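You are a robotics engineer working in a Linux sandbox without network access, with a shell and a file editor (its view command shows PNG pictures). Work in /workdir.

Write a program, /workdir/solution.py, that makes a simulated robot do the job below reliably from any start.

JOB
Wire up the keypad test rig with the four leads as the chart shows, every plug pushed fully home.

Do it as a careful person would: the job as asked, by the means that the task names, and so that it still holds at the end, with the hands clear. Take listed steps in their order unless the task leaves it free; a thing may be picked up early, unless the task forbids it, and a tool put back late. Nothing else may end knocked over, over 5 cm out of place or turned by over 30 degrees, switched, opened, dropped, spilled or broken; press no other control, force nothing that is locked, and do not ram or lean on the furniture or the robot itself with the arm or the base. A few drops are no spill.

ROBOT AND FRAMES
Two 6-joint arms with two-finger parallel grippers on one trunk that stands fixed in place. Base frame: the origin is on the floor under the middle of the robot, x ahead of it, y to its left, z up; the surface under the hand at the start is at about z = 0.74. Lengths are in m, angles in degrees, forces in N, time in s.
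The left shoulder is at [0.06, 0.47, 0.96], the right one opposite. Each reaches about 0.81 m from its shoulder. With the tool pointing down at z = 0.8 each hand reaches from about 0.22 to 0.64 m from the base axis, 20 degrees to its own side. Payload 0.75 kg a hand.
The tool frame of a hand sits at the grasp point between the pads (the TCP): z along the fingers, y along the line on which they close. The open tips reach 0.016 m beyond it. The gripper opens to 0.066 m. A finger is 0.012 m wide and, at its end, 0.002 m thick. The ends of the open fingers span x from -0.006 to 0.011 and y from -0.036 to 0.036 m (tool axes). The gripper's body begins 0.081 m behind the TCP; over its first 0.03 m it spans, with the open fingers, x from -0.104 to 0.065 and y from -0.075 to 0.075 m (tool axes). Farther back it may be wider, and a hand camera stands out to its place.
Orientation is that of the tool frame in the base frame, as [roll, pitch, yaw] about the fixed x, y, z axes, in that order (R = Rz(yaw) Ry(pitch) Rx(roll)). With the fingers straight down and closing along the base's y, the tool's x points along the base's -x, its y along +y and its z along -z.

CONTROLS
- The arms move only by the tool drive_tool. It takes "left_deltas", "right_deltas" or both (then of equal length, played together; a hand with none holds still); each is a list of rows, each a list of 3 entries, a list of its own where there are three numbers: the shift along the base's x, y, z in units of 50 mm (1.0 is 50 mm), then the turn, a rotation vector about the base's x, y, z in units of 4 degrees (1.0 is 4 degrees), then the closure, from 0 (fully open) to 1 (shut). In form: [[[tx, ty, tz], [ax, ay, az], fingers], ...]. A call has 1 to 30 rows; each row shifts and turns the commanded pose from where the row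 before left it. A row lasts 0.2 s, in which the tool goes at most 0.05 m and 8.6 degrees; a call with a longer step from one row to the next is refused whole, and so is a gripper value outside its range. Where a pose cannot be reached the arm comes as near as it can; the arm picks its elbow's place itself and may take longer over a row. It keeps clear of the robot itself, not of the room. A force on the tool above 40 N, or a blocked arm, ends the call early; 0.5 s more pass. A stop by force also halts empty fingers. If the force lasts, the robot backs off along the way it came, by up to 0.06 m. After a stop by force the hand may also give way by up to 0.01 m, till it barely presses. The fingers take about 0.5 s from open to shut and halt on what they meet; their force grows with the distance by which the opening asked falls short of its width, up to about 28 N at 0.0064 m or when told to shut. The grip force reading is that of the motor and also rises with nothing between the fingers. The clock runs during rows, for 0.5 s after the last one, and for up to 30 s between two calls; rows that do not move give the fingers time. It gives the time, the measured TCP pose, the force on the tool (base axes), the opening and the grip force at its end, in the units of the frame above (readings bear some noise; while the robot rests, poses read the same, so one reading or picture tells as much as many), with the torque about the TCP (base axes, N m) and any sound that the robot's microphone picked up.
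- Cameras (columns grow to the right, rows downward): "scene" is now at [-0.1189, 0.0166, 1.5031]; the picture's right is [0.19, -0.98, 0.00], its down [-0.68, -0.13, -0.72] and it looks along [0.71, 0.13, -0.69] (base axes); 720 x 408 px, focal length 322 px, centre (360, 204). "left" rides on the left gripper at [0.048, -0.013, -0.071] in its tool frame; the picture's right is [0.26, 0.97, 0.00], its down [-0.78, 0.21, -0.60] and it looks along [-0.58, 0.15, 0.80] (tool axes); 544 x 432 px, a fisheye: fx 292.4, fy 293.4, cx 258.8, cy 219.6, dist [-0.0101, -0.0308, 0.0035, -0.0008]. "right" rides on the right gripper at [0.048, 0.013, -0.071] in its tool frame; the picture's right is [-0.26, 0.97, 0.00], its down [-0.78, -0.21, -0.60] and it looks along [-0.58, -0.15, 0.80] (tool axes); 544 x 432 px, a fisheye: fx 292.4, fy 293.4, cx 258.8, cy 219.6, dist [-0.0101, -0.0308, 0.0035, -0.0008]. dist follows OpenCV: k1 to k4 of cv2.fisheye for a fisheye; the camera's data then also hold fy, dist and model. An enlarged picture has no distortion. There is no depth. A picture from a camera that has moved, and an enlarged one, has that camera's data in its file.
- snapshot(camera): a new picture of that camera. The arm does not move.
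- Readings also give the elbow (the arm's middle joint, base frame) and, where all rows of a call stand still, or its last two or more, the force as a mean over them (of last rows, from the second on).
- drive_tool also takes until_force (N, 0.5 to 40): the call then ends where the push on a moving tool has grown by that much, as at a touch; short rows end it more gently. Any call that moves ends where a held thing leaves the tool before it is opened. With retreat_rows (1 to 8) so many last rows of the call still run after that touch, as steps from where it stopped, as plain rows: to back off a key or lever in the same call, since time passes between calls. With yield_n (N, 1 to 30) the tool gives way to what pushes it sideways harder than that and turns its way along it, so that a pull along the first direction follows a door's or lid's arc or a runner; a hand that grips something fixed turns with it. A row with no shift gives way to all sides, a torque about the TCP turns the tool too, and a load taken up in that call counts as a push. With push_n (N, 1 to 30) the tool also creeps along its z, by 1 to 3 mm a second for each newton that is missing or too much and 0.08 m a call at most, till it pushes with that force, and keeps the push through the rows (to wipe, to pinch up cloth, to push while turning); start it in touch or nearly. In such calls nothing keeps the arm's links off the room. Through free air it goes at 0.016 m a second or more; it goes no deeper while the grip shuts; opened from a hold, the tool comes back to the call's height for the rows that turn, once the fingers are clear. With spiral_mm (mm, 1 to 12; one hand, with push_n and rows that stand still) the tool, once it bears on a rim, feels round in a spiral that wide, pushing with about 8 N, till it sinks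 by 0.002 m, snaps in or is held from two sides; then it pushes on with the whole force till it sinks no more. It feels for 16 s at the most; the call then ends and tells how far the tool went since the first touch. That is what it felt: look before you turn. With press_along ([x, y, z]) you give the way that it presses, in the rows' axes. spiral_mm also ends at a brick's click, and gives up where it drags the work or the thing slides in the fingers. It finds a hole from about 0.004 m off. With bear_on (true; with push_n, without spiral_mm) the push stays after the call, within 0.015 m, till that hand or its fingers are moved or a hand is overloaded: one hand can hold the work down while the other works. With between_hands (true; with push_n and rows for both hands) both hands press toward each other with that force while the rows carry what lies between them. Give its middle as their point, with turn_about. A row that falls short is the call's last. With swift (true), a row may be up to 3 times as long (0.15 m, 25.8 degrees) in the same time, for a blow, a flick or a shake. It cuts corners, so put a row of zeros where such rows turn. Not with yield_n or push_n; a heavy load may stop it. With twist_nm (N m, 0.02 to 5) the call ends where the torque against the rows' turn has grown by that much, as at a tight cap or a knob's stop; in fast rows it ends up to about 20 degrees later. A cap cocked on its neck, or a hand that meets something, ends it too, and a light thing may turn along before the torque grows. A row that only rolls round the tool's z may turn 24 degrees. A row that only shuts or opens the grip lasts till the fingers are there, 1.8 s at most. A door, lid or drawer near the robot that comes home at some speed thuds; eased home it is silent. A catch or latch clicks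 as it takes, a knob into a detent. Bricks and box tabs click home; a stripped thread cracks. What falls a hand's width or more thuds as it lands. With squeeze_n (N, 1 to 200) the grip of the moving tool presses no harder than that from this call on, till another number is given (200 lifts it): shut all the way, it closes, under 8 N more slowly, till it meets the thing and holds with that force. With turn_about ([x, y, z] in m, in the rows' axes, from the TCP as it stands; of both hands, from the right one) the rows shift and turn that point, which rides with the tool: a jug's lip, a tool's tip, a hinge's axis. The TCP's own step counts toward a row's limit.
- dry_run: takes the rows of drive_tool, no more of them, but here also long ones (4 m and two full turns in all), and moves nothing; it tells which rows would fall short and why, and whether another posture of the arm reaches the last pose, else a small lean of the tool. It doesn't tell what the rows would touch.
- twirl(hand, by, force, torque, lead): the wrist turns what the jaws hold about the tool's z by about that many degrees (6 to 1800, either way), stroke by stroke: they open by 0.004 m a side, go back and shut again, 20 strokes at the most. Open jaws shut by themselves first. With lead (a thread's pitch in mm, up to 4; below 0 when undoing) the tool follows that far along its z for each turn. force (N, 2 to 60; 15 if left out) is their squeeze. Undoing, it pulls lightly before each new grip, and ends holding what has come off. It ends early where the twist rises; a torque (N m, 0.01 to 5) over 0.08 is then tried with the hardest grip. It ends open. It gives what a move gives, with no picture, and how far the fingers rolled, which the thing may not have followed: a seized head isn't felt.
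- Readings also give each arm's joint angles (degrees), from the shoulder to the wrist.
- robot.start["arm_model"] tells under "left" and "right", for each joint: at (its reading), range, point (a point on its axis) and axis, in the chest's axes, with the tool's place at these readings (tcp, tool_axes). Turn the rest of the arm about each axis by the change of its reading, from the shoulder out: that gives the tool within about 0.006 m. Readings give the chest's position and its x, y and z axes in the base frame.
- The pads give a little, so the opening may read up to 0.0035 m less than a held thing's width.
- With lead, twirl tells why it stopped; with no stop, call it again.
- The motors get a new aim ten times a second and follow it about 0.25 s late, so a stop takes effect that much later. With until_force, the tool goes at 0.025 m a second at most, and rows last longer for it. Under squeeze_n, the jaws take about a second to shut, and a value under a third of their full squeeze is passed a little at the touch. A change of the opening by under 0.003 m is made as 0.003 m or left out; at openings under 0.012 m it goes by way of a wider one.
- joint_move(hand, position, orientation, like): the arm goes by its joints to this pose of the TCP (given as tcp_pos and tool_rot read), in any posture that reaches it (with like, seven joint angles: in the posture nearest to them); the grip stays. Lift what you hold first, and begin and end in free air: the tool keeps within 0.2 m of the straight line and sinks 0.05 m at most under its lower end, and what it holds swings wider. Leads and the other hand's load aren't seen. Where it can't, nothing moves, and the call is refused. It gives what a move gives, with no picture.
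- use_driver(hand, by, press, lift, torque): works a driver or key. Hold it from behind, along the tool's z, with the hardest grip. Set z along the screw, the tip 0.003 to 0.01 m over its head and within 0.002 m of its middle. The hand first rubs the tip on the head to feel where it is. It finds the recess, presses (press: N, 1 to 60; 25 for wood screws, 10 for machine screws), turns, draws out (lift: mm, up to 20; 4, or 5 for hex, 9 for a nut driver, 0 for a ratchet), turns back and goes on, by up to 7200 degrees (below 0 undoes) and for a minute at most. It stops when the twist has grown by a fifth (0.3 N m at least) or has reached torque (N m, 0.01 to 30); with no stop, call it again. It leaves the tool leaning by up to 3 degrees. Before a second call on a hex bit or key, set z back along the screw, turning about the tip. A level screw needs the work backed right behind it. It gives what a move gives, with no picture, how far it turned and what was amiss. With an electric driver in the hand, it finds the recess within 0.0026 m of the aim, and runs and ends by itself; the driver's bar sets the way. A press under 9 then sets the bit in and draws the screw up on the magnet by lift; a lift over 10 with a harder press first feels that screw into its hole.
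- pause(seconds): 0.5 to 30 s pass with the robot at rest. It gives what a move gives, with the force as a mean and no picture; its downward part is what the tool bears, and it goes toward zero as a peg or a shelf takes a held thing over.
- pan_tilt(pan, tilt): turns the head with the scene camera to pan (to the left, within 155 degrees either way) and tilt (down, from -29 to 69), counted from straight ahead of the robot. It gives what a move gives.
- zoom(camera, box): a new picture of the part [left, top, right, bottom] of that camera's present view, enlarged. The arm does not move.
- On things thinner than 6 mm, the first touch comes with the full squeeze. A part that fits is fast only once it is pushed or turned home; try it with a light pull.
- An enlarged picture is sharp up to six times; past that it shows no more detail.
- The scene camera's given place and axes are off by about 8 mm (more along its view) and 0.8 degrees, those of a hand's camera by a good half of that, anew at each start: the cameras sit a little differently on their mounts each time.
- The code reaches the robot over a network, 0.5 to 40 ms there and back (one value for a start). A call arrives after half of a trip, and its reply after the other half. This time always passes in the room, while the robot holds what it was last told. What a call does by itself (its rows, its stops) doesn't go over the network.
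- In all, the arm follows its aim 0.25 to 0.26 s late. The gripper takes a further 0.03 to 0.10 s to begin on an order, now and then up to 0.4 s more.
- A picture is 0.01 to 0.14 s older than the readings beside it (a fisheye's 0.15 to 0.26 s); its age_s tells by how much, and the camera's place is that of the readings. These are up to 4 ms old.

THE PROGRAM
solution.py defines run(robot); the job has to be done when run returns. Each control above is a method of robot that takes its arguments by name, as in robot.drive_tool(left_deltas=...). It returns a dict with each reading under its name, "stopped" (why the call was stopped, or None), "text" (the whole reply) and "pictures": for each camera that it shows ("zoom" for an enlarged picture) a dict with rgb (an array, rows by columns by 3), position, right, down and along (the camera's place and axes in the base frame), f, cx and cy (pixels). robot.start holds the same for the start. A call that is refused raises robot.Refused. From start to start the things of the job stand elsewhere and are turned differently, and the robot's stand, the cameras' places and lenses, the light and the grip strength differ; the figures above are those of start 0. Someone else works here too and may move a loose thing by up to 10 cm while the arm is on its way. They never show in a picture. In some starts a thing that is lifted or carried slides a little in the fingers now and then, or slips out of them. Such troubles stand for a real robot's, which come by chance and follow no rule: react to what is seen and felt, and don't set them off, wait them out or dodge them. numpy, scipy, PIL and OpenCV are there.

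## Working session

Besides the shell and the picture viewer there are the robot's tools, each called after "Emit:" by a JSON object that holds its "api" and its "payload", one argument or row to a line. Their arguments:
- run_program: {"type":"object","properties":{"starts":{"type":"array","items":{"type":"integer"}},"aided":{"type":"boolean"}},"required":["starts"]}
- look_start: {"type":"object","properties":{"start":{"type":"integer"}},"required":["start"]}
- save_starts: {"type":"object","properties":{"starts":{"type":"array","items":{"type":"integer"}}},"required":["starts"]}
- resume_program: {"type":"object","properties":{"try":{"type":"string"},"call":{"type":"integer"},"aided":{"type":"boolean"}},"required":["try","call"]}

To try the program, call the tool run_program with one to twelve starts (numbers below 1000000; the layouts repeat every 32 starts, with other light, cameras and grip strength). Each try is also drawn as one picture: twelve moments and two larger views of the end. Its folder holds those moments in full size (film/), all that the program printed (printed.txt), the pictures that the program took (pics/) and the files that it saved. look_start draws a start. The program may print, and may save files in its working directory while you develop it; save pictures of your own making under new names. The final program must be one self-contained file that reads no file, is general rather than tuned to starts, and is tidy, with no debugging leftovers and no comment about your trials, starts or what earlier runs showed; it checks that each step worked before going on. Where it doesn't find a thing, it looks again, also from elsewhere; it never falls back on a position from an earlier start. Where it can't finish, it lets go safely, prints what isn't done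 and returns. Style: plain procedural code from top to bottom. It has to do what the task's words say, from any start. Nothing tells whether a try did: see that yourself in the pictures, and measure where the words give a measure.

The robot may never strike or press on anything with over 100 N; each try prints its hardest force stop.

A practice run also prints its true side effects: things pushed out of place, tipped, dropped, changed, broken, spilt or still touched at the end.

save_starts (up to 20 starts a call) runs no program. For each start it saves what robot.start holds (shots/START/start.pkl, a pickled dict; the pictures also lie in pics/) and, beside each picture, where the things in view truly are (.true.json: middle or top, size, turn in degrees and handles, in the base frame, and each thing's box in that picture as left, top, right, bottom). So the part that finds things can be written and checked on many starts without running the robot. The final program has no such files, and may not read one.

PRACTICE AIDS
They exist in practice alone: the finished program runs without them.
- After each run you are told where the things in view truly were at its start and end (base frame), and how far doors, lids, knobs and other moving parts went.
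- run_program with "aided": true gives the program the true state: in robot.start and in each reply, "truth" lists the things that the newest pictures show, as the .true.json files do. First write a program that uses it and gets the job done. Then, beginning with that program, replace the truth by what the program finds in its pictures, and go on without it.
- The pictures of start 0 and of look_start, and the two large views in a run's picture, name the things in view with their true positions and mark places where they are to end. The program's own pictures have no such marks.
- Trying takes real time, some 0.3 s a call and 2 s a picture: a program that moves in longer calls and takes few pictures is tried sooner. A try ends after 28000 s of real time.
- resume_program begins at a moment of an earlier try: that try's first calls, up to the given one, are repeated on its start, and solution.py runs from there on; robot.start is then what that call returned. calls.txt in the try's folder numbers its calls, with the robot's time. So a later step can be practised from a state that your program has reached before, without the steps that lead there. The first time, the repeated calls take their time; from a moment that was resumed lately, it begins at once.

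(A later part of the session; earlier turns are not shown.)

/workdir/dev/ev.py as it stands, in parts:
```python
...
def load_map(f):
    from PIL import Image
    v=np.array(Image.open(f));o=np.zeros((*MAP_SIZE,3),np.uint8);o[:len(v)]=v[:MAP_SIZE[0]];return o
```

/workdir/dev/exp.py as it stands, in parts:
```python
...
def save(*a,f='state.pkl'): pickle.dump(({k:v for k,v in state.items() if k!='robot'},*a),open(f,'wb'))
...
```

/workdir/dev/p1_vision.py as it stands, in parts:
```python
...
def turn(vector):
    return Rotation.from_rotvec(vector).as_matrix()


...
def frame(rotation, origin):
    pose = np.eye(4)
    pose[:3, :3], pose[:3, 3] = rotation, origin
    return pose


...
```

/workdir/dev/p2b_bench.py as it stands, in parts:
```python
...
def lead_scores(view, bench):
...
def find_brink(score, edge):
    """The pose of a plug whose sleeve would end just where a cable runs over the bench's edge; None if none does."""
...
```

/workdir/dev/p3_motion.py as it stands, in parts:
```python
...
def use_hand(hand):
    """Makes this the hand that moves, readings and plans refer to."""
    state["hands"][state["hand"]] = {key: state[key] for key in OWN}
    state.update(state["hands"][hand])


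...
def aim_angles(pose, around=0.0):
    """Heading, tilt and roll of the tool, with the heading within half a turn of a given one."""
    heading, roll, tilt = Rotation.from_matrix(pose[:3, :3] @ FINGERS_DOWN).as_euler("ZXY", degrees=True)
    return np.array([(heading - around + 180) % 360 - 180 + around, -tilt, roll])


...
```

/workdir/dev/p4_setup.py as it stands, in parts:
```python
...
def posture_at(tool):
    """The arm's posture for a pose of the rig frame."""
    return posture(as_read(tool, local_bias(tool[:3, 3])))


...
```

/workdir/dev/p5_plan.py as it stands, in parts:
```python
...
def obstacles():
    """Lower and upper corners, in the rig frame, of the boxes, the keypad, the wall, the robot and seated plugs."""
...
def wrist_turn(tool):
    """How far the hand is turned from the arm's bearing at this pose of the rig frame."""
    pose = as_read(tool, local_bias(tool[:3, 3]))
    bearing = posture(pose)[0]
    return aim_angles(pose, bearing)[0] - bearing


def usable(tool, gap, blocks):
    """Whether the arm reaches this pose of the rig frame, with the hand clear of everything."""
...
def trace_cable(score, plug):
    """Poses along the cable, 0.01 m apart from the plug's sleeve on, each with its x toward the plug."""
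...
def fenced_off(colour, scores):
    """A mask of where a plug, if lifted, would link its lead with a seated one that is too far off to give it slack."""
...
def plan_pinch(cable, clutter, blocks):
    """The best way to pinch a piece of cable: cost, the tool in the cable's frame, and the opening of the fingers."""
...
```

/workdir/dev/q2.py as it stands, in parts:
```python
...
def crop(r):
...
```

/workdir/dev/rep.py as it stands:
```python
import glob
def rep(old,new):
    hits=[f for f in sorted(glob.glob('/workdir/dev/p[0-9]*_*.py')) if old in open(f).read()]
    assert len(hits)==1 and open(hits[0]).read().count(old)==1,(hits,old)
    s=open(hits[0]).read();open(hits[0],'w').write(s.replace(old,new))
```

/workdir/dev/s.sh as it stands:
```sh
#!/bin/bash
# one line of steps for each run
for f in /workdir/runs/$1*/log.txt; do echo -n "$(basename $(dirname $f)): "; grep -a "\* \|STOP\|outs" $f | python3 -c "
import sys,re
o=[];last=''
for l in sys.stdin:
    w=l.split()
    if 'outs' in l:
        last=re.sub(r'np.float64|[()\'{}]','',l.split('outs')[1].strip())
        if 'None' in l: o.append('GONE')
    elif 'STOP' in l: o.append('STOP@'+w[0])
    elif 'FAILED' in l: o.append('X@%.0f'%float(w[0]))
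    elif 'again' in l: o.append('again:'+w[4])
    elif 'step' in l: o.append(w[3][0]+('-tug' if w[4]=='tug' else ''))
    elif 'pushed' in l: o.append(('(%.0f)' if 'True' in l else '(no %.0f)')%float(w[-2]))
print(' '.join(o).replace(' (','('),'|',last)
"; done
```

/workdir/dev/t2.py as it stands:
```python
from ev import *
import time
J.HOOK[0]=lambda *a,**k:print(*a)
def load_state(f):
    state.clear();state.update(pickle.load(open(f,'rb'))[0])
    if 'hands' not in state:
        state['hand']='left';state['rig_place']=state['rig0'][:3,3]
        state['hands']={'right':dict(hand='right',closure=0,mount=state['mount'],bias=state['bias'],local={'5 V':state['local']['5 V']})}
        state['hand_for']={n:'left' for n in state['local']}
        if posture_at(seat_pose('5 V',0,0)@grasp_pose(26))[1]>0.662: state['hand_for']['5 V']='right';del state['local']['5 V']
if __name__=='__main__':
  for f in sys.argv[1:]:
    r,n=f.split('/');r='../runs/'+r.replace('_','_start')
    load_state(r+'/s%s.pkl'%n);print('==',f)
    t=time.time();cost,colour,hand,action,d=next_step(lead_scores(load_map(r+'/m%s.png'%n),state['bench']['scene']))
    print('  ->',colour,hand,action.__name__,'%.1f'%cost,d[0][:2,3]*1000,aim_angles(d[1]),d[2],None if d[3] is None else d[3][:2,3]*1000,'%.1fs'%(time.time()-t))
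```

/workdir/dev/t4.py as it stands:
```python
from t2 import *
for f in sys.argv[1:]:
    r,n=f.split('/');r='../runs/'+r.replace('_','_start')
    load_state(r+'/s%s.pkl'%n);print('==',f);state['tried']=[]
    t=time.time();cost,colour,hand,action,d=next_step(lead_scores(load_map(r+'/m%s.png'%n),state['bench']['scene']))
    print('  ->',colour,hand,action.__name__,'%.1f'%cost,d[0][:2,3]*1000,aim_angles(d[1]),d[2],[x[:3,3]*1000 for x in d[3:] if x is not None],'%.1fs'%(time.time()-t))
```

```bash
cd /workdir/dev; cat > t5.py <<'EOF'
from t2 import *
import p5_plan as P
for f in sys.argv[1:]:
    r,n=f.split('/');r='../runs/'+r.replace('_','_start')
    load_state(r+'/s%s.pkl'%n);print('==',f);state['tried']=[]
    sc=lead_scores(load_map(r+'/m%s.png'%n),state['bench']['scene']);b=find_brink(sc['green'],state['edge'])
    e=state['edge'];print(e,sc['green'][e-4:e-1,:-30].mean(0).max(),sc['green'][e-24:e-21,:-30].mean(0).max())
    if b is None: continue
    pcs=trace_cable(sc['green'],b);print(len(pcs),b[:2,3]*1000)
    others=np.float32(np.max([sc[o] for o in PLUGS if o!='green'],axis=0)>0.3);fen=fenced_off('green',sc)
    for hand in('left','right'):
      use_hand(hand);o=[]
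      for k,c in list(enumerate(pcs,1))[3:15]:
        p=plan_pinch(c,np.maximum(others,fen),obstacles())
        if p is None: o.append('%d:-'%k);continue
        y=c[1,3];side=1 if y<0.1 else -1
        T=[frame(c[:3,:3],pl)@p[1] for pl in([-.14,y+.25*side,c[2,3]],[-.12,y+.03*side,c[2,3]+.01*k+.18])]
        o.append('%d:%s%s'%(k,aim_angles(p[1]).round(),[(usable(t,.022,obstacles()),round(posture_at(t)[1],2),round(posture_at(t)[2]),round(wrist_turn(t))) for t in T]))
      print(hand,*o,sep='\n   ' if hand=='left' and '-v' in f else ' ')
EOF
python t5.py 082_51/017 082_51/021 082_83/095 082_83/099 082_83/107 082_83/123 | sed 's/np.True_/T/g;s/np.False_/F/g;s/np.float64//g' | cut -c1-700
```

```text
== 082_51/017
294 1.0 1.0
30 [-323.1  42.8]
left 4:[  0.0  22.0   0.0][(False, (0.44), 67, 169), (False, (0.63), 131, -172)] 5:[  0.0  22.0   0.0][(False, (0.44), 67, 170), (False, (0.63), 132, -171)] 6:[  0.0  22.0   0.0][(False, (0.45), 68, 174), (False, (0.64), 132, -168)] 7:[  0.0  22.0   0.0][(False, (0.45), 68, -179), (False, (0.64), 132, -160)] 8:- 9:- 10:- 11:- 12:[-180.0  22.0   0.0][(T, (0.32), 9, -23), (T, (0.55), 76, 1)] 13:[-180.0  22.0   0.0][(False, (0.32), 8, -17), (T, (0.56), 79, 6)] 14:[-180.0  22.0   0.0][(T, (0.32), 8, -16), (False, (0.58), 82, 6)] 15:[-180.0  22.0   0.0][(T, (0.33), 10, -24), (False, (0.59), 86, -2)]
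right 4:[  0.0  22.0   0.0][(False, (0.85), 87, 83), (False, (0.7), 108, 93)] 5:[  0.0  22.0   0.0][(False, (0.84), 87, 83), (False, (0.7), 109, 93)] 6:[  0.0  22.0   0.0][(False, (0.84), 88, 87), (False, (0.7), 112, 97)] 7:[-20.0  22.0   0.0][(False, (0.82), 84, 75), (False, (0.69), 108, 85)] 8:- 9:- 10:- 11:- 12:[  0.0  22.0   0.0][(False, (0.79), 82, 72), (False, (0.68), 112, 83)] 13:[  0.0  22.0   0.0][(False, (0.79), 84, 76), (False, (0.69), 115, 87)] 14:[  0.0  22.0   0.0][(False, (0.78), 84, 76), (False, (0.69), 116, 88)] 15:[  0.0  22.0   0.0][(False, (0.76), 81, 68), (False, (0.68), 114, 80)]
== 082_51/021
294 1.0 1.0
30 [-325.3 -82.7]
left 4:[ 40.0  22.0  12.0][(T, (0.46), 58, -143), (False, (0.65), 112, -126)] 5:[ 40.0  22.0  12.0][(T, (0.46), 58, -143), (False, (0.65), 113, -125)] 6:[-180.0  22.0 -12.0][(T, (0.36), 10, 0), (False, (0.58), 71, 18)] 7:[-160.0  22.0 -22.0][(False, (0.34), 0, 19), (T, (0.56), 61, 38)] 8:- 9:- 10:- 11:[-180.0  22.0   0.0][(T, (0.38), 14, 15), (False, (0.64), 96, 28)] 12:[160.0  22.0   0.0][(T, (0.38), 14, -9), (False, (0.64), 95, 6)] 13:[160.0  22.0   0.0][(T, (0.39), 15, -8), (False, (0.65), 96, 6)] 14:[-180.0  22.0 -12.0][(T, (0.39), 13, 5), (False, (0.65), 94, 20)] 15:[-180.0  22.0 -22.0][(T, (0.39), 14, -4), (False, (0.64), 91, 13)]
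right 4:[  0.0  22.0   0.0][(False, (0.75), 90, 93), (False, (0.62), 115, 106)] 5:[  0.0  22.0   0.0][(False, (0.75), 90, 93), (False, (0.62), 117, 106)] 6:[  0.0  22.0   0.0][(False, (0.73), 89, 89), (False, (0.62), 116, 103)] 7:[ 20.0  22.0   0.0][(False, (0.76), 97, 109), (False, (0.64), 123, 122)] 8:- 9:- 10:- 11:[  0.0  22.0   0.0][(False, (0.72), 91, 94), (False, (0.63), 123, 108)] 12:[  0.0  22.0   0.0][(False, (0.71), 91, 95), (False, (0.63), 124, 109)] 13:[  0.0  22.0   0.0][(False, (0.71), 91, 95), (False, (0.63), 125, 109)] 14:[  0.0  22.0   0.0][(False, (0.7), 90, 91), (False, (0.63), 125, 106)] 15:[  0.0  22.0   0.0][(False, (0.69), 88, 88), (False, (0.62), 125, 103)]
== 082_83/095
294 1.0 1.0
25 [-329.6 -71.4]
left 4:[ 20.0  22.0   0.0][(T, (0.46), 66, -139), (False, (0.65), 121, -122)] 5:[ 20.0  22.0   0.0][(T, (0.46), 66, -139), (False, (0.65), 122, -121)] 6:[ 20.0  22.0   0.0][(T, (0.46), 66, -139), (False, (0.66), 123, -121)] 7:- 8:- 9:- 10:[-180.0  22.0   0.0][(T, (0.35), 16, 35), (False, (0.6), 93, 51)] 11:[-180.0  22.0   0.0][(T, (0.35), 16, 35), (False, (0.6), 98, 51)] 12:- 13:- 14:- 15:-
right 4:[  0.0  22.0   0.0][(False, (0.81), 99, 115), (False, (0.68), 121, 126)] 5:[  0.0  22.0   0.0][(False, (0.81), 99, 115), (False, (0.68), 122, 126)] 6:[  0.0  22.0   0.0][(False, (0.81), 99, 115), (False, (0.68), 123, 127)] 7:- 8:- 9:- 10:[  0.0  22.0   0.0][(False, (0.8), 99, 116), (False, (0.69), 126, 127)] 11:[  0.0  22.0   0.0][(False, (0.8), 99, 116), (False, (0.69), 127, 127)] 12:- 13:- 14:- 15:-
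== 082_83/099
294 1.0 1.0
13 [-330.0 147.1]
left 4:[  0.0  22.0   0.0][(False, (0.65), 103, -125), (T, (0.55), 105, -143)] 5:[  0.0  22.0   0.0][(False, (0.64), 101, -122), (T, (0.55), 106, -139)] 6:[  0.0  22.0   0.0][(False, (0.64), 101, -122), (T, (0.56), 108, -139)] 7:[  0.0  22.0   0.0][(False, (0.64), 101, -122), (T, (0.56), 110, -140)] 8:- 9:- 10:[  0.0  22.0   0.0][(False, (0.64), 102, -122), (T, (0.57), 117, -140)] 11:[  0.0  22.0   0.0][(False, (0.64), 102, -122), (False, (0.58), 119, -140)] 12:[  0.0  22.0   0.0][(False, (0.63), 102, -122), (False, (0.58), 121, -140)] 13:[  0.0  22.0   0.0][(False, (0.63), 100, -119), (False, (0.58), 122, -137)]
right 4:- 5:- 6:- 7:- 8:- 9:- 10:- 11:- 12:- 13:-
== 082_83/107
294 1.0 1.0
29 [-330.0 163.0]
left 4:[  0.0  22.0   0.0][(False, (0.64), 104, -129), (T, (0.55), 106, -147)] 5:[  0.0  22.0   0.0][(False, (0.64), 104, -129), (T, (0.55), 108, -147)] 6:[  0.0  22.0   0.0][(False, (0.64), 104, -129), (T, (0.56), 110, -147)] 7:[-20.0  22.0   0.0][(False, (0.65), 106, -136), (T, (0.56), 114, -154)] 8:- 9:- 10:[  0.0  22.0   0.0][(False, (0.63), 101, -122), (T, (0.57), 115, -140)] 11:[  0.0  22.0   0.0][(False, (0.62), 100, -118), (T, (0.57), 116, -137)] 12:[  0.0  22.0   0.0][(False, (0.62), 100, -118), (False, (0.57), 118, -137)] 13:[  0.0  22.0   0.0][(False, (0.62), 100, -118), (False, (0.58), 120, -137)] 14:[  0.0  22.0   0.0][(False, (0.61), 100, -118), (False, (0.58), 122, -138)] 15:[
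right 4:- 5:- 6:- 7:- 8:- 9:- 10:- 11:- 12:- 13:- 14:- 15:-
== 082_83/123
294 1.0 1.0
29 [-330.0 163.0]
left 4:[  0.0  22.0   0.0][(False, (0.64), 104, -129), (T, (0.55), 106, -147)] 5:[  0.0  22.0   0.0][(False, (0.64), 104, -129), (T, (0.55), 108, -147)] 6:[  0.0  22.0   0.0][(False, (0.64), 104, -129), (T, (0.56), 110, -147)] 7:[-20.0  22.0   0.0][(False, (0.65), 106, -136), (T, (0.56), 114, -154)] 8:- 9:- 10:- 11:- 12:[  0.0  22.0   0.0][(False, (0.62), 100, -118), (False, (0.57), 118, -137)] 13:[  0.0  22.0   0.0][(False, (0.62), 100, -118), (False, (0.58), 120, -137)] 14:[  0.0  22.0   0.0][(False, (0.61), 100, -118), (False, (0.58), 122, -138)] 15:[  0.0  22.0   0.0][(False, (0.62), 102, -122), (False, (0.59), 127, -141)]
right 4:- 5:- 6:- 7:- 8:- 9:- 10:- 11:- 12:- 13:- 14:- 15:-
```

```bash
cd /workdir/dev; python - <<'EOF'
from rep import rep
rep('''def plan_haul(colour, brink''','''def hold_at(place, wrist, gap, blocks):
    """The tool with its fingertips at a place, leant away from the shoulder as far as need be; None if out of reach."""
    bearing = posture_at(frame(FINGERS_DOWN, place))[0]
    rotations = [aim(bearing, lean) @ turn(-UP * np.radians(wrist)) for lean in (0, 15, 30, 45)]
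    tools = [frame(rotation, place - rotation @ [0.005, 0, 0.016]) for rotation in rotations]
    return next((tool for tool in tools if usable(tool, gap, blocks)), None)


def plan_haul(colour, brink''')
rep('''y + 0.03 * side''','''y + 0.06 * side''')
rep('''        tools = [frame(cable[:3, :3], place) @ grasp for place in places]
        if all(usable(tool, gap, blocks) for tool in tools):
''','''        tools = [hold_at(place, wrist_turn(cable @ grasp), gap, blocks) for place in places]
        if all(tool is not None for tool in tools):
''')
EOF
sed -i 's/\[x\[:3,3\]\*1000 for x in d\[3:\] if x is not None\]/round(wrist_turn(d[0]@d[1])),[(x[:3,3]*1000,aim_angles(x),round(wrist_turn(x))) for x in d[3:] if x is not None]/; s/    print(.  ->./    use_hand(hand);print("  ->"/' t4.py
python t4.py 082_51/017 082_51/021 082_51/025 082_51/090 082_83/031 082_83/051 082_83/095 082_83/099 082_83/107 082_83/123 | grep -v "options [rby]" | sed 's/array//g'
```

```text
== 082_51/017
  options green [(([-28.0, -200.2]), -40)] 0 [(-44.4, 'l-tug'), (17.5, 'l-tug')]
  -> green left tug -44.4 [-259.8  -2.4] [  0.0  22.0   0.0] 0.022 -159 [(([-145.0, 248.1, -21.0]), ([174.5,  -0.0,   0.0]), -159), (([-124.5,  59.7, 187.0]), ([155.1,  -0.0,   0.0]), -159)] 3.6s
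== 082_51/021
  options green [] 0 [(-41.6, 'l-tug'), (-42.8, 'r-tug')]
  -> green right tug -42.8 [-167.6 -184.5] [  0.0  22.0   0.0] 0.022 101 [(([-149.8,  57.0, -26.4]), ([169.0, -11.2, -43.9]), 114), (([-129.3, -128.5, 294.4]), ([155.1,  -6.5, -29.4]), 110)] 3.4s
== 082_51/025
  options green [(([-304.7, -141.0]), 163)] 0 [(-41.8, 'l-tug'), (-44.3, 'r-tug'), (11.9, 'l-connect')]
  -> green right tug -44.3 [-255.0 -155.8] [  0.0  22.0   0.0] 0.022 113 [(([-149.7,  84.8, -27.1]), ([-174.9, -21.4, -40.6]), 129), (([-127.3, -98.0, 185.9]), ([167.6,  -6.0, -13.8]), 119)] 3.5s
== 082_51/090
  options green [(([-304.3, -135.2]), 160)] 0 [(-43.8, 'l-tug'), (-44.4, 'r-tug'), (12.3, 'l-connect')]
  -> green right tug -44.4 [-255.6 -152.4] [  0.0  22.0   0.0] 0.022 110 [(([-149.7,  88.3, -26.9]), ([-178.0, -19.2, -41.5]), 126), (([-127.2, -94.4, 186.0]), ([165.1,  -5.3, -14.0]), 117)] 0.9s
== 082_83/031
  options green [] 0 [(-41.3, 'l-tug'), (-44.3, 'r-tug')]
  -> green right tug -44.3 [-257.0 -167.3] [  0.0  22.0   0.0] 0.022 103 [(([-149.7,  74.0, -26.5]), ([172.4, -13.1, -43.5]), 117), (([-127.0, -108.6, 186.2]), ([157.0,  -3.6, -14.6]), 110)] 3.6s
== 082_83/051
  options green [(([ -8.5, -185.3]), -70)] 0 [(-43.7, 'l-tug'), (18.3, 'l-tug')]
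  -> green left tug -43.7 [-252.0 -66.7] [  0.0  22.0   0.0] 0.022 -121 [(([-144.6, 181.3, -21.0]), ([-156.4,  -0.0,   0.0]), -121), (([-127.5,  -4.3, 185.8]), ([-172.7,  -7.9,  12.8]), -122)] 2.8s
== 082_83/095
  options green [(([-50.9, -127.2]), -14)] 0 [(-42.7, 'l-tug'), (37.2, 'l-connect'), (25.1, 'l-tug')]
  -> green left tug -42.7 [-252.4 -82.9] [ 20.0  22.0   0.0] 0.027 -109 [(([-144.2, 164.3, -21.0]), ([-146.5,  -0.0,   0.0]), -109), (([-127.3, -21.3, 216.0]), ([-161.9,  -5.1,  14.1]), -110)] 1.6s
== 082_83/099
  options green [(([-160.7, 162.4]), 10)] 0 [(-44.2, 'l-tug'), (9.0, 'l-connect')]
  -> green left tug -44.2 [-252.0 150.3] [  0.0  22.0   0.0] 0.022 -136 [(([-147.0, -95.1, -22.5]), ([165.5, -10.9,  10.4]), -137), (([-125.0,  90.2, 217.0]), ([-178.9,  -0.0,   0.0]), -135)] 1.6s
== 082_83/107
  options green [] 0 [(-44.1, 'l-tug')]
  -> green left tug -44.1 [-252.0 163.0] [  0.0  22.0   0.0] 0.022 -140 [(([-121.8, -27.4, -12.6]), ([168.5,  -0.0,   0.0]), -139), (([-125.0, 103.1, 197.0]), ([178.4,  -0.0,   0.0]), -139)] 1.5s
== 082_83/123
  options green [] 0 [(-44.2, 'l-tug')]
  -> green left tug -44.2 [-252.0 163.0] [  0.0  22.0   0.0] 0.022 -140 [(([-121.8, -27.4, -12.6]), ([168.5,  -0.0,   0.0]), -139), (([-125.0, 103.1, 197.0]), ([178.4,  -0.0,   0.0]), -139)] 0.8s
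```

Emit:
{"api": "run_program", "payload": {
  "starts": [83,115,147]
}}

```text
start 83: the program ran to its end; ended at 927 s after 642 calls; force stops 0; side effects: none; picture: runs/083_start83/film.png
truly, at the start (base frame, m): red lead middle [0.462, -0.006, 0.743]; red plug middle [0.458, 0.176, 0.746], turned 1.0 degrees; red plug middle [0.465, -0.187, 0.746], turned -179.0 degrees; yellow lead middle [0.495, 0.187, 0.743]; yellow plug middle [0.484, 0.425, 0.746], turned 0.0 degrees; yellow plug middle [0.509, -0.051, 0.746], turned -176.0 degrees; green lead middle [0.313, 0.021, 0.732]; green plug middle [0.207, 0.108, 0.603], turned 108.0 degrees; green plug middle [0.486, -0.126, 0.746], turned -130.0 degrees; blue lead middle [0.315, 0.202, 0.742]; blue plug middle [0.313, 0.476, 0.746], turned 0.0 degrees; blue plug middle [0.316, -0.071, 0.746], turned -180.0 degrees; top frame middle [0.46, -0.442, 0.761], turned -90.0 degrees
truly, at the end (base frame, m): red lead middle [0.416, -0.048, 0.767]; red plug middle [0.51, -0.012, 0.785], turned -94.0 degrees; red plug middle [0.511, -0.104, 0.785], turned -90.0 degrees; yellow lead middle [0.405, 0.219, 0.776]; yellow plug middle [0.513, 0.289, 0.785], turned -90.0 degrees; yellow plug middle [0.512, 0.143, 0.785], turned -90.0 degrees; green lead middle [0.41, 0.166, 0.77]; green plug middle [0.513, 0.237, 0.785], turned -90.0 degrees; green plug middle [0.513, 0.039, 0.785], turned -91.0 degrees; blue lead middle [0.391, 0.24, 0.758]; blue plug middle [0.512, 0.393, 0.785], turned -90.0 degrees; blue plug middle [0.513, 0.091, 0.785], turned -90.0 degrees; top frame middle [0.46, -0.442, 0.761], turned -90.0 degrees; green membrane middle [0.46, -0.53, 0.757], turned -90.0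 degrees; parts rest middle [0.46, -0.53, 0.748], turned -90.0 degrees; blue dome sheet middle [0.46, -0.618, 0.759], turned -90.0 degrees

start 115: the program ran to its end; ended at 839 s after 575 calls; force stops 1, the hardest at 40 N; side effects: none; picture: runs/083_start115/film.png
truly, at the start (base frame, m): red lead middle [0.462, -0.005, 0.743]; red plug middle [0.458, 0.176, 0.746], turned 1.0 degrees; red plug middle [0.465, -0.187, 0.746], turned -179.0 degrees; yellow lead middle [0.495, 0.187, 0.743]; yellow plug middle [0.484, 0.426, 0.746], turned 0.0 degrees; yellow plug middle [0.51, -0.05, 0.746], turned -176.0 degrees; green lead middle [0.313, 0.022, 0.732]; green plug middle [0.207, 0.108, 0.603], turned 109.0 degrees; green plug middle [0.487, -0.125, 0.746], turned -130.0 degrees; blue lead middle [0.315, 0.202, 0.742]; blue plug middle [0.313, 0.476, 0.746], turned 0.0 degrees; blue plug middle [0.316, -0.071, 0.746], turned -180.0 degrees
truly, at the end (base frame, m): red lead middle [0.416, -0.054, 0.763]; red plug middle [0.511, -0.013, 0.785], turned -90.0 degrees; red plug middle [0.511, -0.104, 0.785], turned -90.0 degrees; yellow lead middle [0.394, 0.216, 0.762]; yellow plug middle [0.512, 0.289, 0.785], turned -90.0 degrees; yellow plug middle [0.512, 0.143, 0.785], turned -90.0 degrees; green lead middle [0.403, 0.165, 0.764]; green plug middle [0.513, 0.237, 0.785], turned 91.0 degrees; green plug middle [0.513, 0.039, 0.785], turned 90.0 degrees; blue lead middle [0.389, 0.247, 0.757]; blue plug middle [0.512, 0.393, 0.785], turned -90.0 degrees; blue plug middle [0.512, 0.091, 0.785], turned -90.0 degrees; top frame middle [0.46, -0.442, 0.761], turned -90.0 degrees; green membrane middle [0.46, -0.53, 0.757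], turned -90.0 degrees; parts rest middle [0.46, -0.53, 0.748], turned -90.0 degrees; blue dome sheet middle [0.46, -0.618, 0.759], turned -90.0 degrees

start 147: the program ran to its end; ended at 1498 s after 928 calls; force stops 3, the hardest at 40 N; side effects: none; picture: runs/083_start147/film.png
truly, at the start (base frame, m): red lead middle [0.462, -0.005, 0.743]; red plug middle [0.458, 0.176, 0.746], turned 1.0 degrees; red plug middle [0.465, -0.187, 0.746], turned -179.0 degrees; yellow lead middle [0.495, 0.187, 0.743]; yellow plug middle [0.484, 0.426, 0.746], turned 0.0 degrees; yellow plug middle [0.51, -0.05, 0.746], turned -176.0 degrees; green lead middle [0.313, 0.022, 0.732]; green plug middle [0.207, 0.108, 0.603], turned 109.0 degrees; green plug middle [0.487, -0.125, 0.746], turned -130.0 degrees; blue lead middle [0.315, 0.202, 0.742]; blue plug middle [0.313, 0.476, 0.746], turned 0.0 degrees; blue plug middle [0.316, -0.071, 0.746], turned -180.0 degrees
truly, at the end (base frame, m): red lead middle [0.418, -0.063, 0.77]; red plug middle [0.51, -0.012, 0.785], turned -93.0 degrees; red plug middle [0.511, -0.104, 0.785], turned -90.0 degrees; yellow lead middle [0.401, 0.238, 0.762]; yellow plug middle [0.512, 0.289, 0.785], turned -90.0 degrees; yellow plug middle [0.512, 0.143, 0.785], turned -90.0 degrees; green lead middle [0.418, 0.169, 0.769]; green plug middle [0.513, 0.237, 0.785], turned -90.0 degrees; green plug middle [0.513, 0.039, 0.785], turned -91.0 degrees; blue lead middle [0.403, 0.242, 0.757]; blue plug middle [0.512, 0.393, 0.785], turned -89.0 degrees; blue plug middle [0.512, 0.091, 0.785], turned -89.0 degrees; top frame middle [0.46, -0.442, 0.761], turned -90.0 degrees; green membrane middle [0.46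, -0.53, 0.757], turned -90.0 degrees; parts rest middle [0.46, -0.53, 0.748], turned -90.0 degrees; blue dome sheet middle [0.46, -0.618, 0.759], turned -90.0 degrees
```

```bash
cd /workdir/dev; ./s.sh 083; cat > am.py <<'EOF'
import glob,sys
from PIL import Image,ImageDraw
ims=[]
for a in sys.argv[1:]:
    r,_,n=a.partition(':');lo,_,hi=(n or '0-99').partition('-')
    for f in sorted(glob.glob('../runs/'+r.replace('_','_start')+'/m*.png'))[int(lo):int(hi)]:
        im=Image.open(f).crop((60,0,900,320)).resize((420,160),Image.LANCZOS);ImageDraw.Draw(im).text((3,149),f[8:],fill=(255,255,255));ims.append(im)
W,H=ims[0].size;M=Image.new('RGB',(W*4,H*((len(ims)+3)//4)))
for i,im in enumerate(ims): M.paste(im,(i%4*W,i//4*H))
M.save('/tmp/a.png')
EOF
python am.py 083_83:0-8 083_115:0-8 083_147:0-24; for s in 83 115 147; do grep -a "step\|FAILED\|aside\|cable gap\|pull\|carried\|STOP" ../runs/083_start$s/log.txt | cut -c1-130 | head -16; echo; done; grep -a "higher" -B1 ../runs/083*/log.txt | cut -c1-130
```

```text
083_start115: g-tug r(10) b(6) r(12) b(10) y-tug STOP@456.8 X@457 y-tug y(9) y(7) g(7) g X@714 g-tug g(8) | 5 V: -0.4, A: 0.5, LAMP: -0.2, COLS: 0.5, C: 0.4, ROWS: -0.1, START: -0.1, TRIG: -0.4
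083_start147: g-tug r-tug STOP@165.8 X@166 r(12) b(13) b(8) y-tug STOP@412.6 y-tug y-tug g(7) g-tug g(11) y-tug y(8) r-tug STOP@915.4 r-tug X@988 y(10) r-tug r-tug STOP@1170.4 X@1170 r-tug r X@1298 r X@1333 r X@1368 r-tug r(12) | 5 V: -0.2, A: 0.3, COLS: 0.5, TRIG: -0.5, START: -0.1, C: 0.2, ROWS: 0.2, LAMP: -0.2
083_start83: g-tug r-tug r(10) r-tug r(10) g(7) g(8) y-tug y-tug y-tug y(7) y-tug y(5) b(6) b(7) | 5 V: -0.4, LAMP: -0.1, TRIG: -0.4, START: -0.2, C: 0.3, ROWS: 0.5, A: 0.1, COLS: 0.0
  56.8  * step green tug left -43.70 [-252.03   -8.67] [ 0. 22.  0.] 0.02 [-144.99  241.61]
  79.5    aside -2.00 [145.17  22.05  -0.14] [-250.92   -8.28  -29.09] [0.6 2.8 8.9]
  84.7    cable gap 0.0014 [-245.82   -2.18  -29.39] [ 0.7  6.  17.7]
  90.8    pull 257.36 [ 90.98  46.37 164.69] [147.79  18.22  -1.05] [  9.6 -14.7  -3.8]
  95.3    pull 193.77 [ 60.58  32.57 110.19] [150.78  12.48  -0.94] [  9.  -11.9  -2.5]
  99.8    pull 129.89 [30.98 15.27 60.29] [154.19   7.35  -0.91] [ 1.7 -3.2 -4.9]
 103.7    pull 69.48 [ 6.38  5.47 13.69] [157.35   0.91  -0.06] [ 0.   0.3 -4.9]
 105.1    pull 16.06 [1.08 1.97 2.89] [158.27   0.03  -0.17] [ 2.5 -3.9 -2.6]
 109.6    pull 272.14 [ -16.57  147.48 -155.7 ] [162.08  -0.69   0.49] [ 10.2 -10.9   1.1]
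 114.3    pull 215.10 [ -11.37  102.08 -111.4 ] [166.49  -0.7    0.23] [ 8.8 -9.6 -1.9]
 118.9    pull 151.53 [ -6.07  59.58 -68.4 ] [170.78  -1.01   0.67] [ 7.1 -7.  -1.7]
 123.4    pull 90.92 [ -2.67  18.58 -27.4 ] [174.78  -1.34   0.9 ] [ 0.2 -1.9  3.7]
 125.5    pull 33.22 [-1.27  4.98 -7.6 ] [176.58   0.09  -0.13] [ 1.1 -2.3  3.5]
 126.8    carried 0.0012
 144.8  * step red tug left 6.21 [-74.47 -29.98] [-180.   22.   12.] 0.02 [-218.86  -39.25]
 163.5    aside 0.79 [-97.92  22.12  11.91] [-79.42 -27.58 -27.99] [-7.7  8.   9.1]

  56.5  * step green tug left -44.41 [-259.77   -2.41] [ 0. 22.  0.] 0.02 [-144.98  248.07]
  79.4    aside -0.32 [141.36  22.03   0.03] [-258.12   -2.05  -29.26] [-1.3  4.3  8.4]
  84.7    cable gap 0.0017 [-252.92    3.65  -29.56] [-1.   6.2 15.7]
  90.8    pull 252.71 [ 95.48  46.45 156.36] [143.61  17.8   -0.9 ] [  8.  -13.2  -5.4]
  95.3    pull 189.01 [ 63.18  31.45 104.16] [147.43  12.41  -1.12] [ 6.9 -9.8 -3.2]
  99.9    pull 125.82 [30.48 15.95 52.66] [150.96   6.5   -0.82] [ 6.3 -7.8 -2.9]
 103.4    pull 62.90 [ 6.88  4.25 14.36] [154.81   0.9   -0.11] [ 3.9 -4.3 -2.8]
 104.8    pull 16.48 [1.98 1.25 3.66] [155.44   0.01   0.18] [-0.8  0.4 -6. ]
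 109.3    pull 264.11 [ -16.36  144.83 -145.9 ] [159.56  -0.79  -0.  ] [ 11.3 -10.6  -0.2]
 113.8    pull 206.23 [ -10.66   99.83 -103.4 ] [163.85  -0.68   0.1 ] [ 9.5 -8.2 -2.5]
 118.3    pull 144.12 [ -5.36  56.03 -61.9 ] [168.45  -0.88   0.29] [ 6.  -4.8 -1.7]
 122.9    pull 83.66 [ -2.56  14.43 -20.5 ] [172.94  -0.89   0.48] [ 2.1 -2.1  4.5]
 124.6    pull 25.20 [-1.26  3.13 -5.  ] [174.54  -0.16  -0.06] [ 2.1 -1.8  3.1]
 126.0    carried 0.0017
 143.7  * step red connect right 6.48 [ -59.48 -266.41] [ 0. 26. 16.] 5 V [ -64.61 -246.09]
 170.4    pull 29.79 [11.87 -1.45 -4.61] [-86.39  25.32  16.75] [-8.3 -8.6  1.2]

  55.7  * step green tug left -44.41 [-259.69   -2.47] [ 0. 22.  0.] 0.02 [-144.98  248.  ]
  78.5    aside -0.49 [141.34  21.88  -0.18] [-258.32   -1.79  -28.88] [-1.2  2.5  9.7]
  83.8    cable gap 0.0019 [-253.52    3.51  -28.88] [ 1.1  4.2 16.1]
  89.8    pull 251.14 [ 94.77  45.8  154.88] [143.78  18.05  -0.82] [  9.  -13.5  -4. ]
  94.4    pull 187.27 [ 62.57  31.4  102.18] [147.41  12.35  -1.03] [  9.  -13.6  -2.5]
  98.9    pull 123.87 [31.27 14.8  53.38] [151.08   6.95  -0.92] [ 0.9 -2.8 -4.3]
 102.4    pull 63.61 [ 5.77  4.1  13.58] [155.28   0.45  -0.  ] [ 2.2 -2.5 -4. ]
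 103.5    pull 15.32 [2.77 3.1  6.38] [155.49   0.06  -0.11] [-1.4 -0.5 -5.9]
 108.1    pull 263.06 [ -15.06  146.29 -144.1 ] [159.61  -0.84   0.32] [11.2 -9.9  0.4]
 112.6    pull 205.89 [  -9.56   99.69 -101.8 ] [163.9   -0.63   0.44] [ 9.3 -7.4 -2. ]
 117.1    pull 142.80 [ -5.96  55.99 -60.4 ] [168.7   -0.92   0.44] [ 7.3 -6.  -0.1]
 121.7    pull 82.58 [ -2.76  13.59 -20.2 ] [173.1   -1.03   0.73] [ 0.9 -1.5  4. ]
 123.4    pull 24.50 [-0.36  3.79 -4.7 ] [173.99  -0.12  -0.19] [ 2.3 -2.   3.9]
 124.7    carried 0.0019
 142.4  * step red tug left 6.24 [-74.84 -29.89] [-180.   22.   12.] 0.02 [-218.86  -39.26]
 161.0    aside -0.29 [-95.04  22.23  12.07] [-78.92 -28.39 -27.78] [-12.1  13.2  10.7]

../runs/083_start147/log.txt- 977.3    cable gap 0.0000 [-133.92  -37.79  -23.18] [ 4.1 -9.6 14.1]
../runs/083_start147/log.txt: 982.2    cable gap higher 0.0000 [-136.92  -32.99  -21.98] [-2.1  5.5  5. ]
../runs/083_start147/log.txt: 987.5    cable gap higher 0.0000 [-135.52  -36.39  -17.78] [  7.  -13.7  -4.7]
--
../runs/083_start147/log.txt-1239.5    cable gap 0.0011 [-161.03 -120.74  -29.87] [-1.8  5.1 15.2]
../runs/083_start147/log.txt:1245.2    cable gap higher 0.0008 [-163.93 -120.54  -29.97] [ 0.3 -1.2  5.4]
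../runs/083_start147/log.txt:1251.0    cable gap higher 0.0015 [-161.63 -116.04  -24.77] [  8.1 -11.1   0.7]
```

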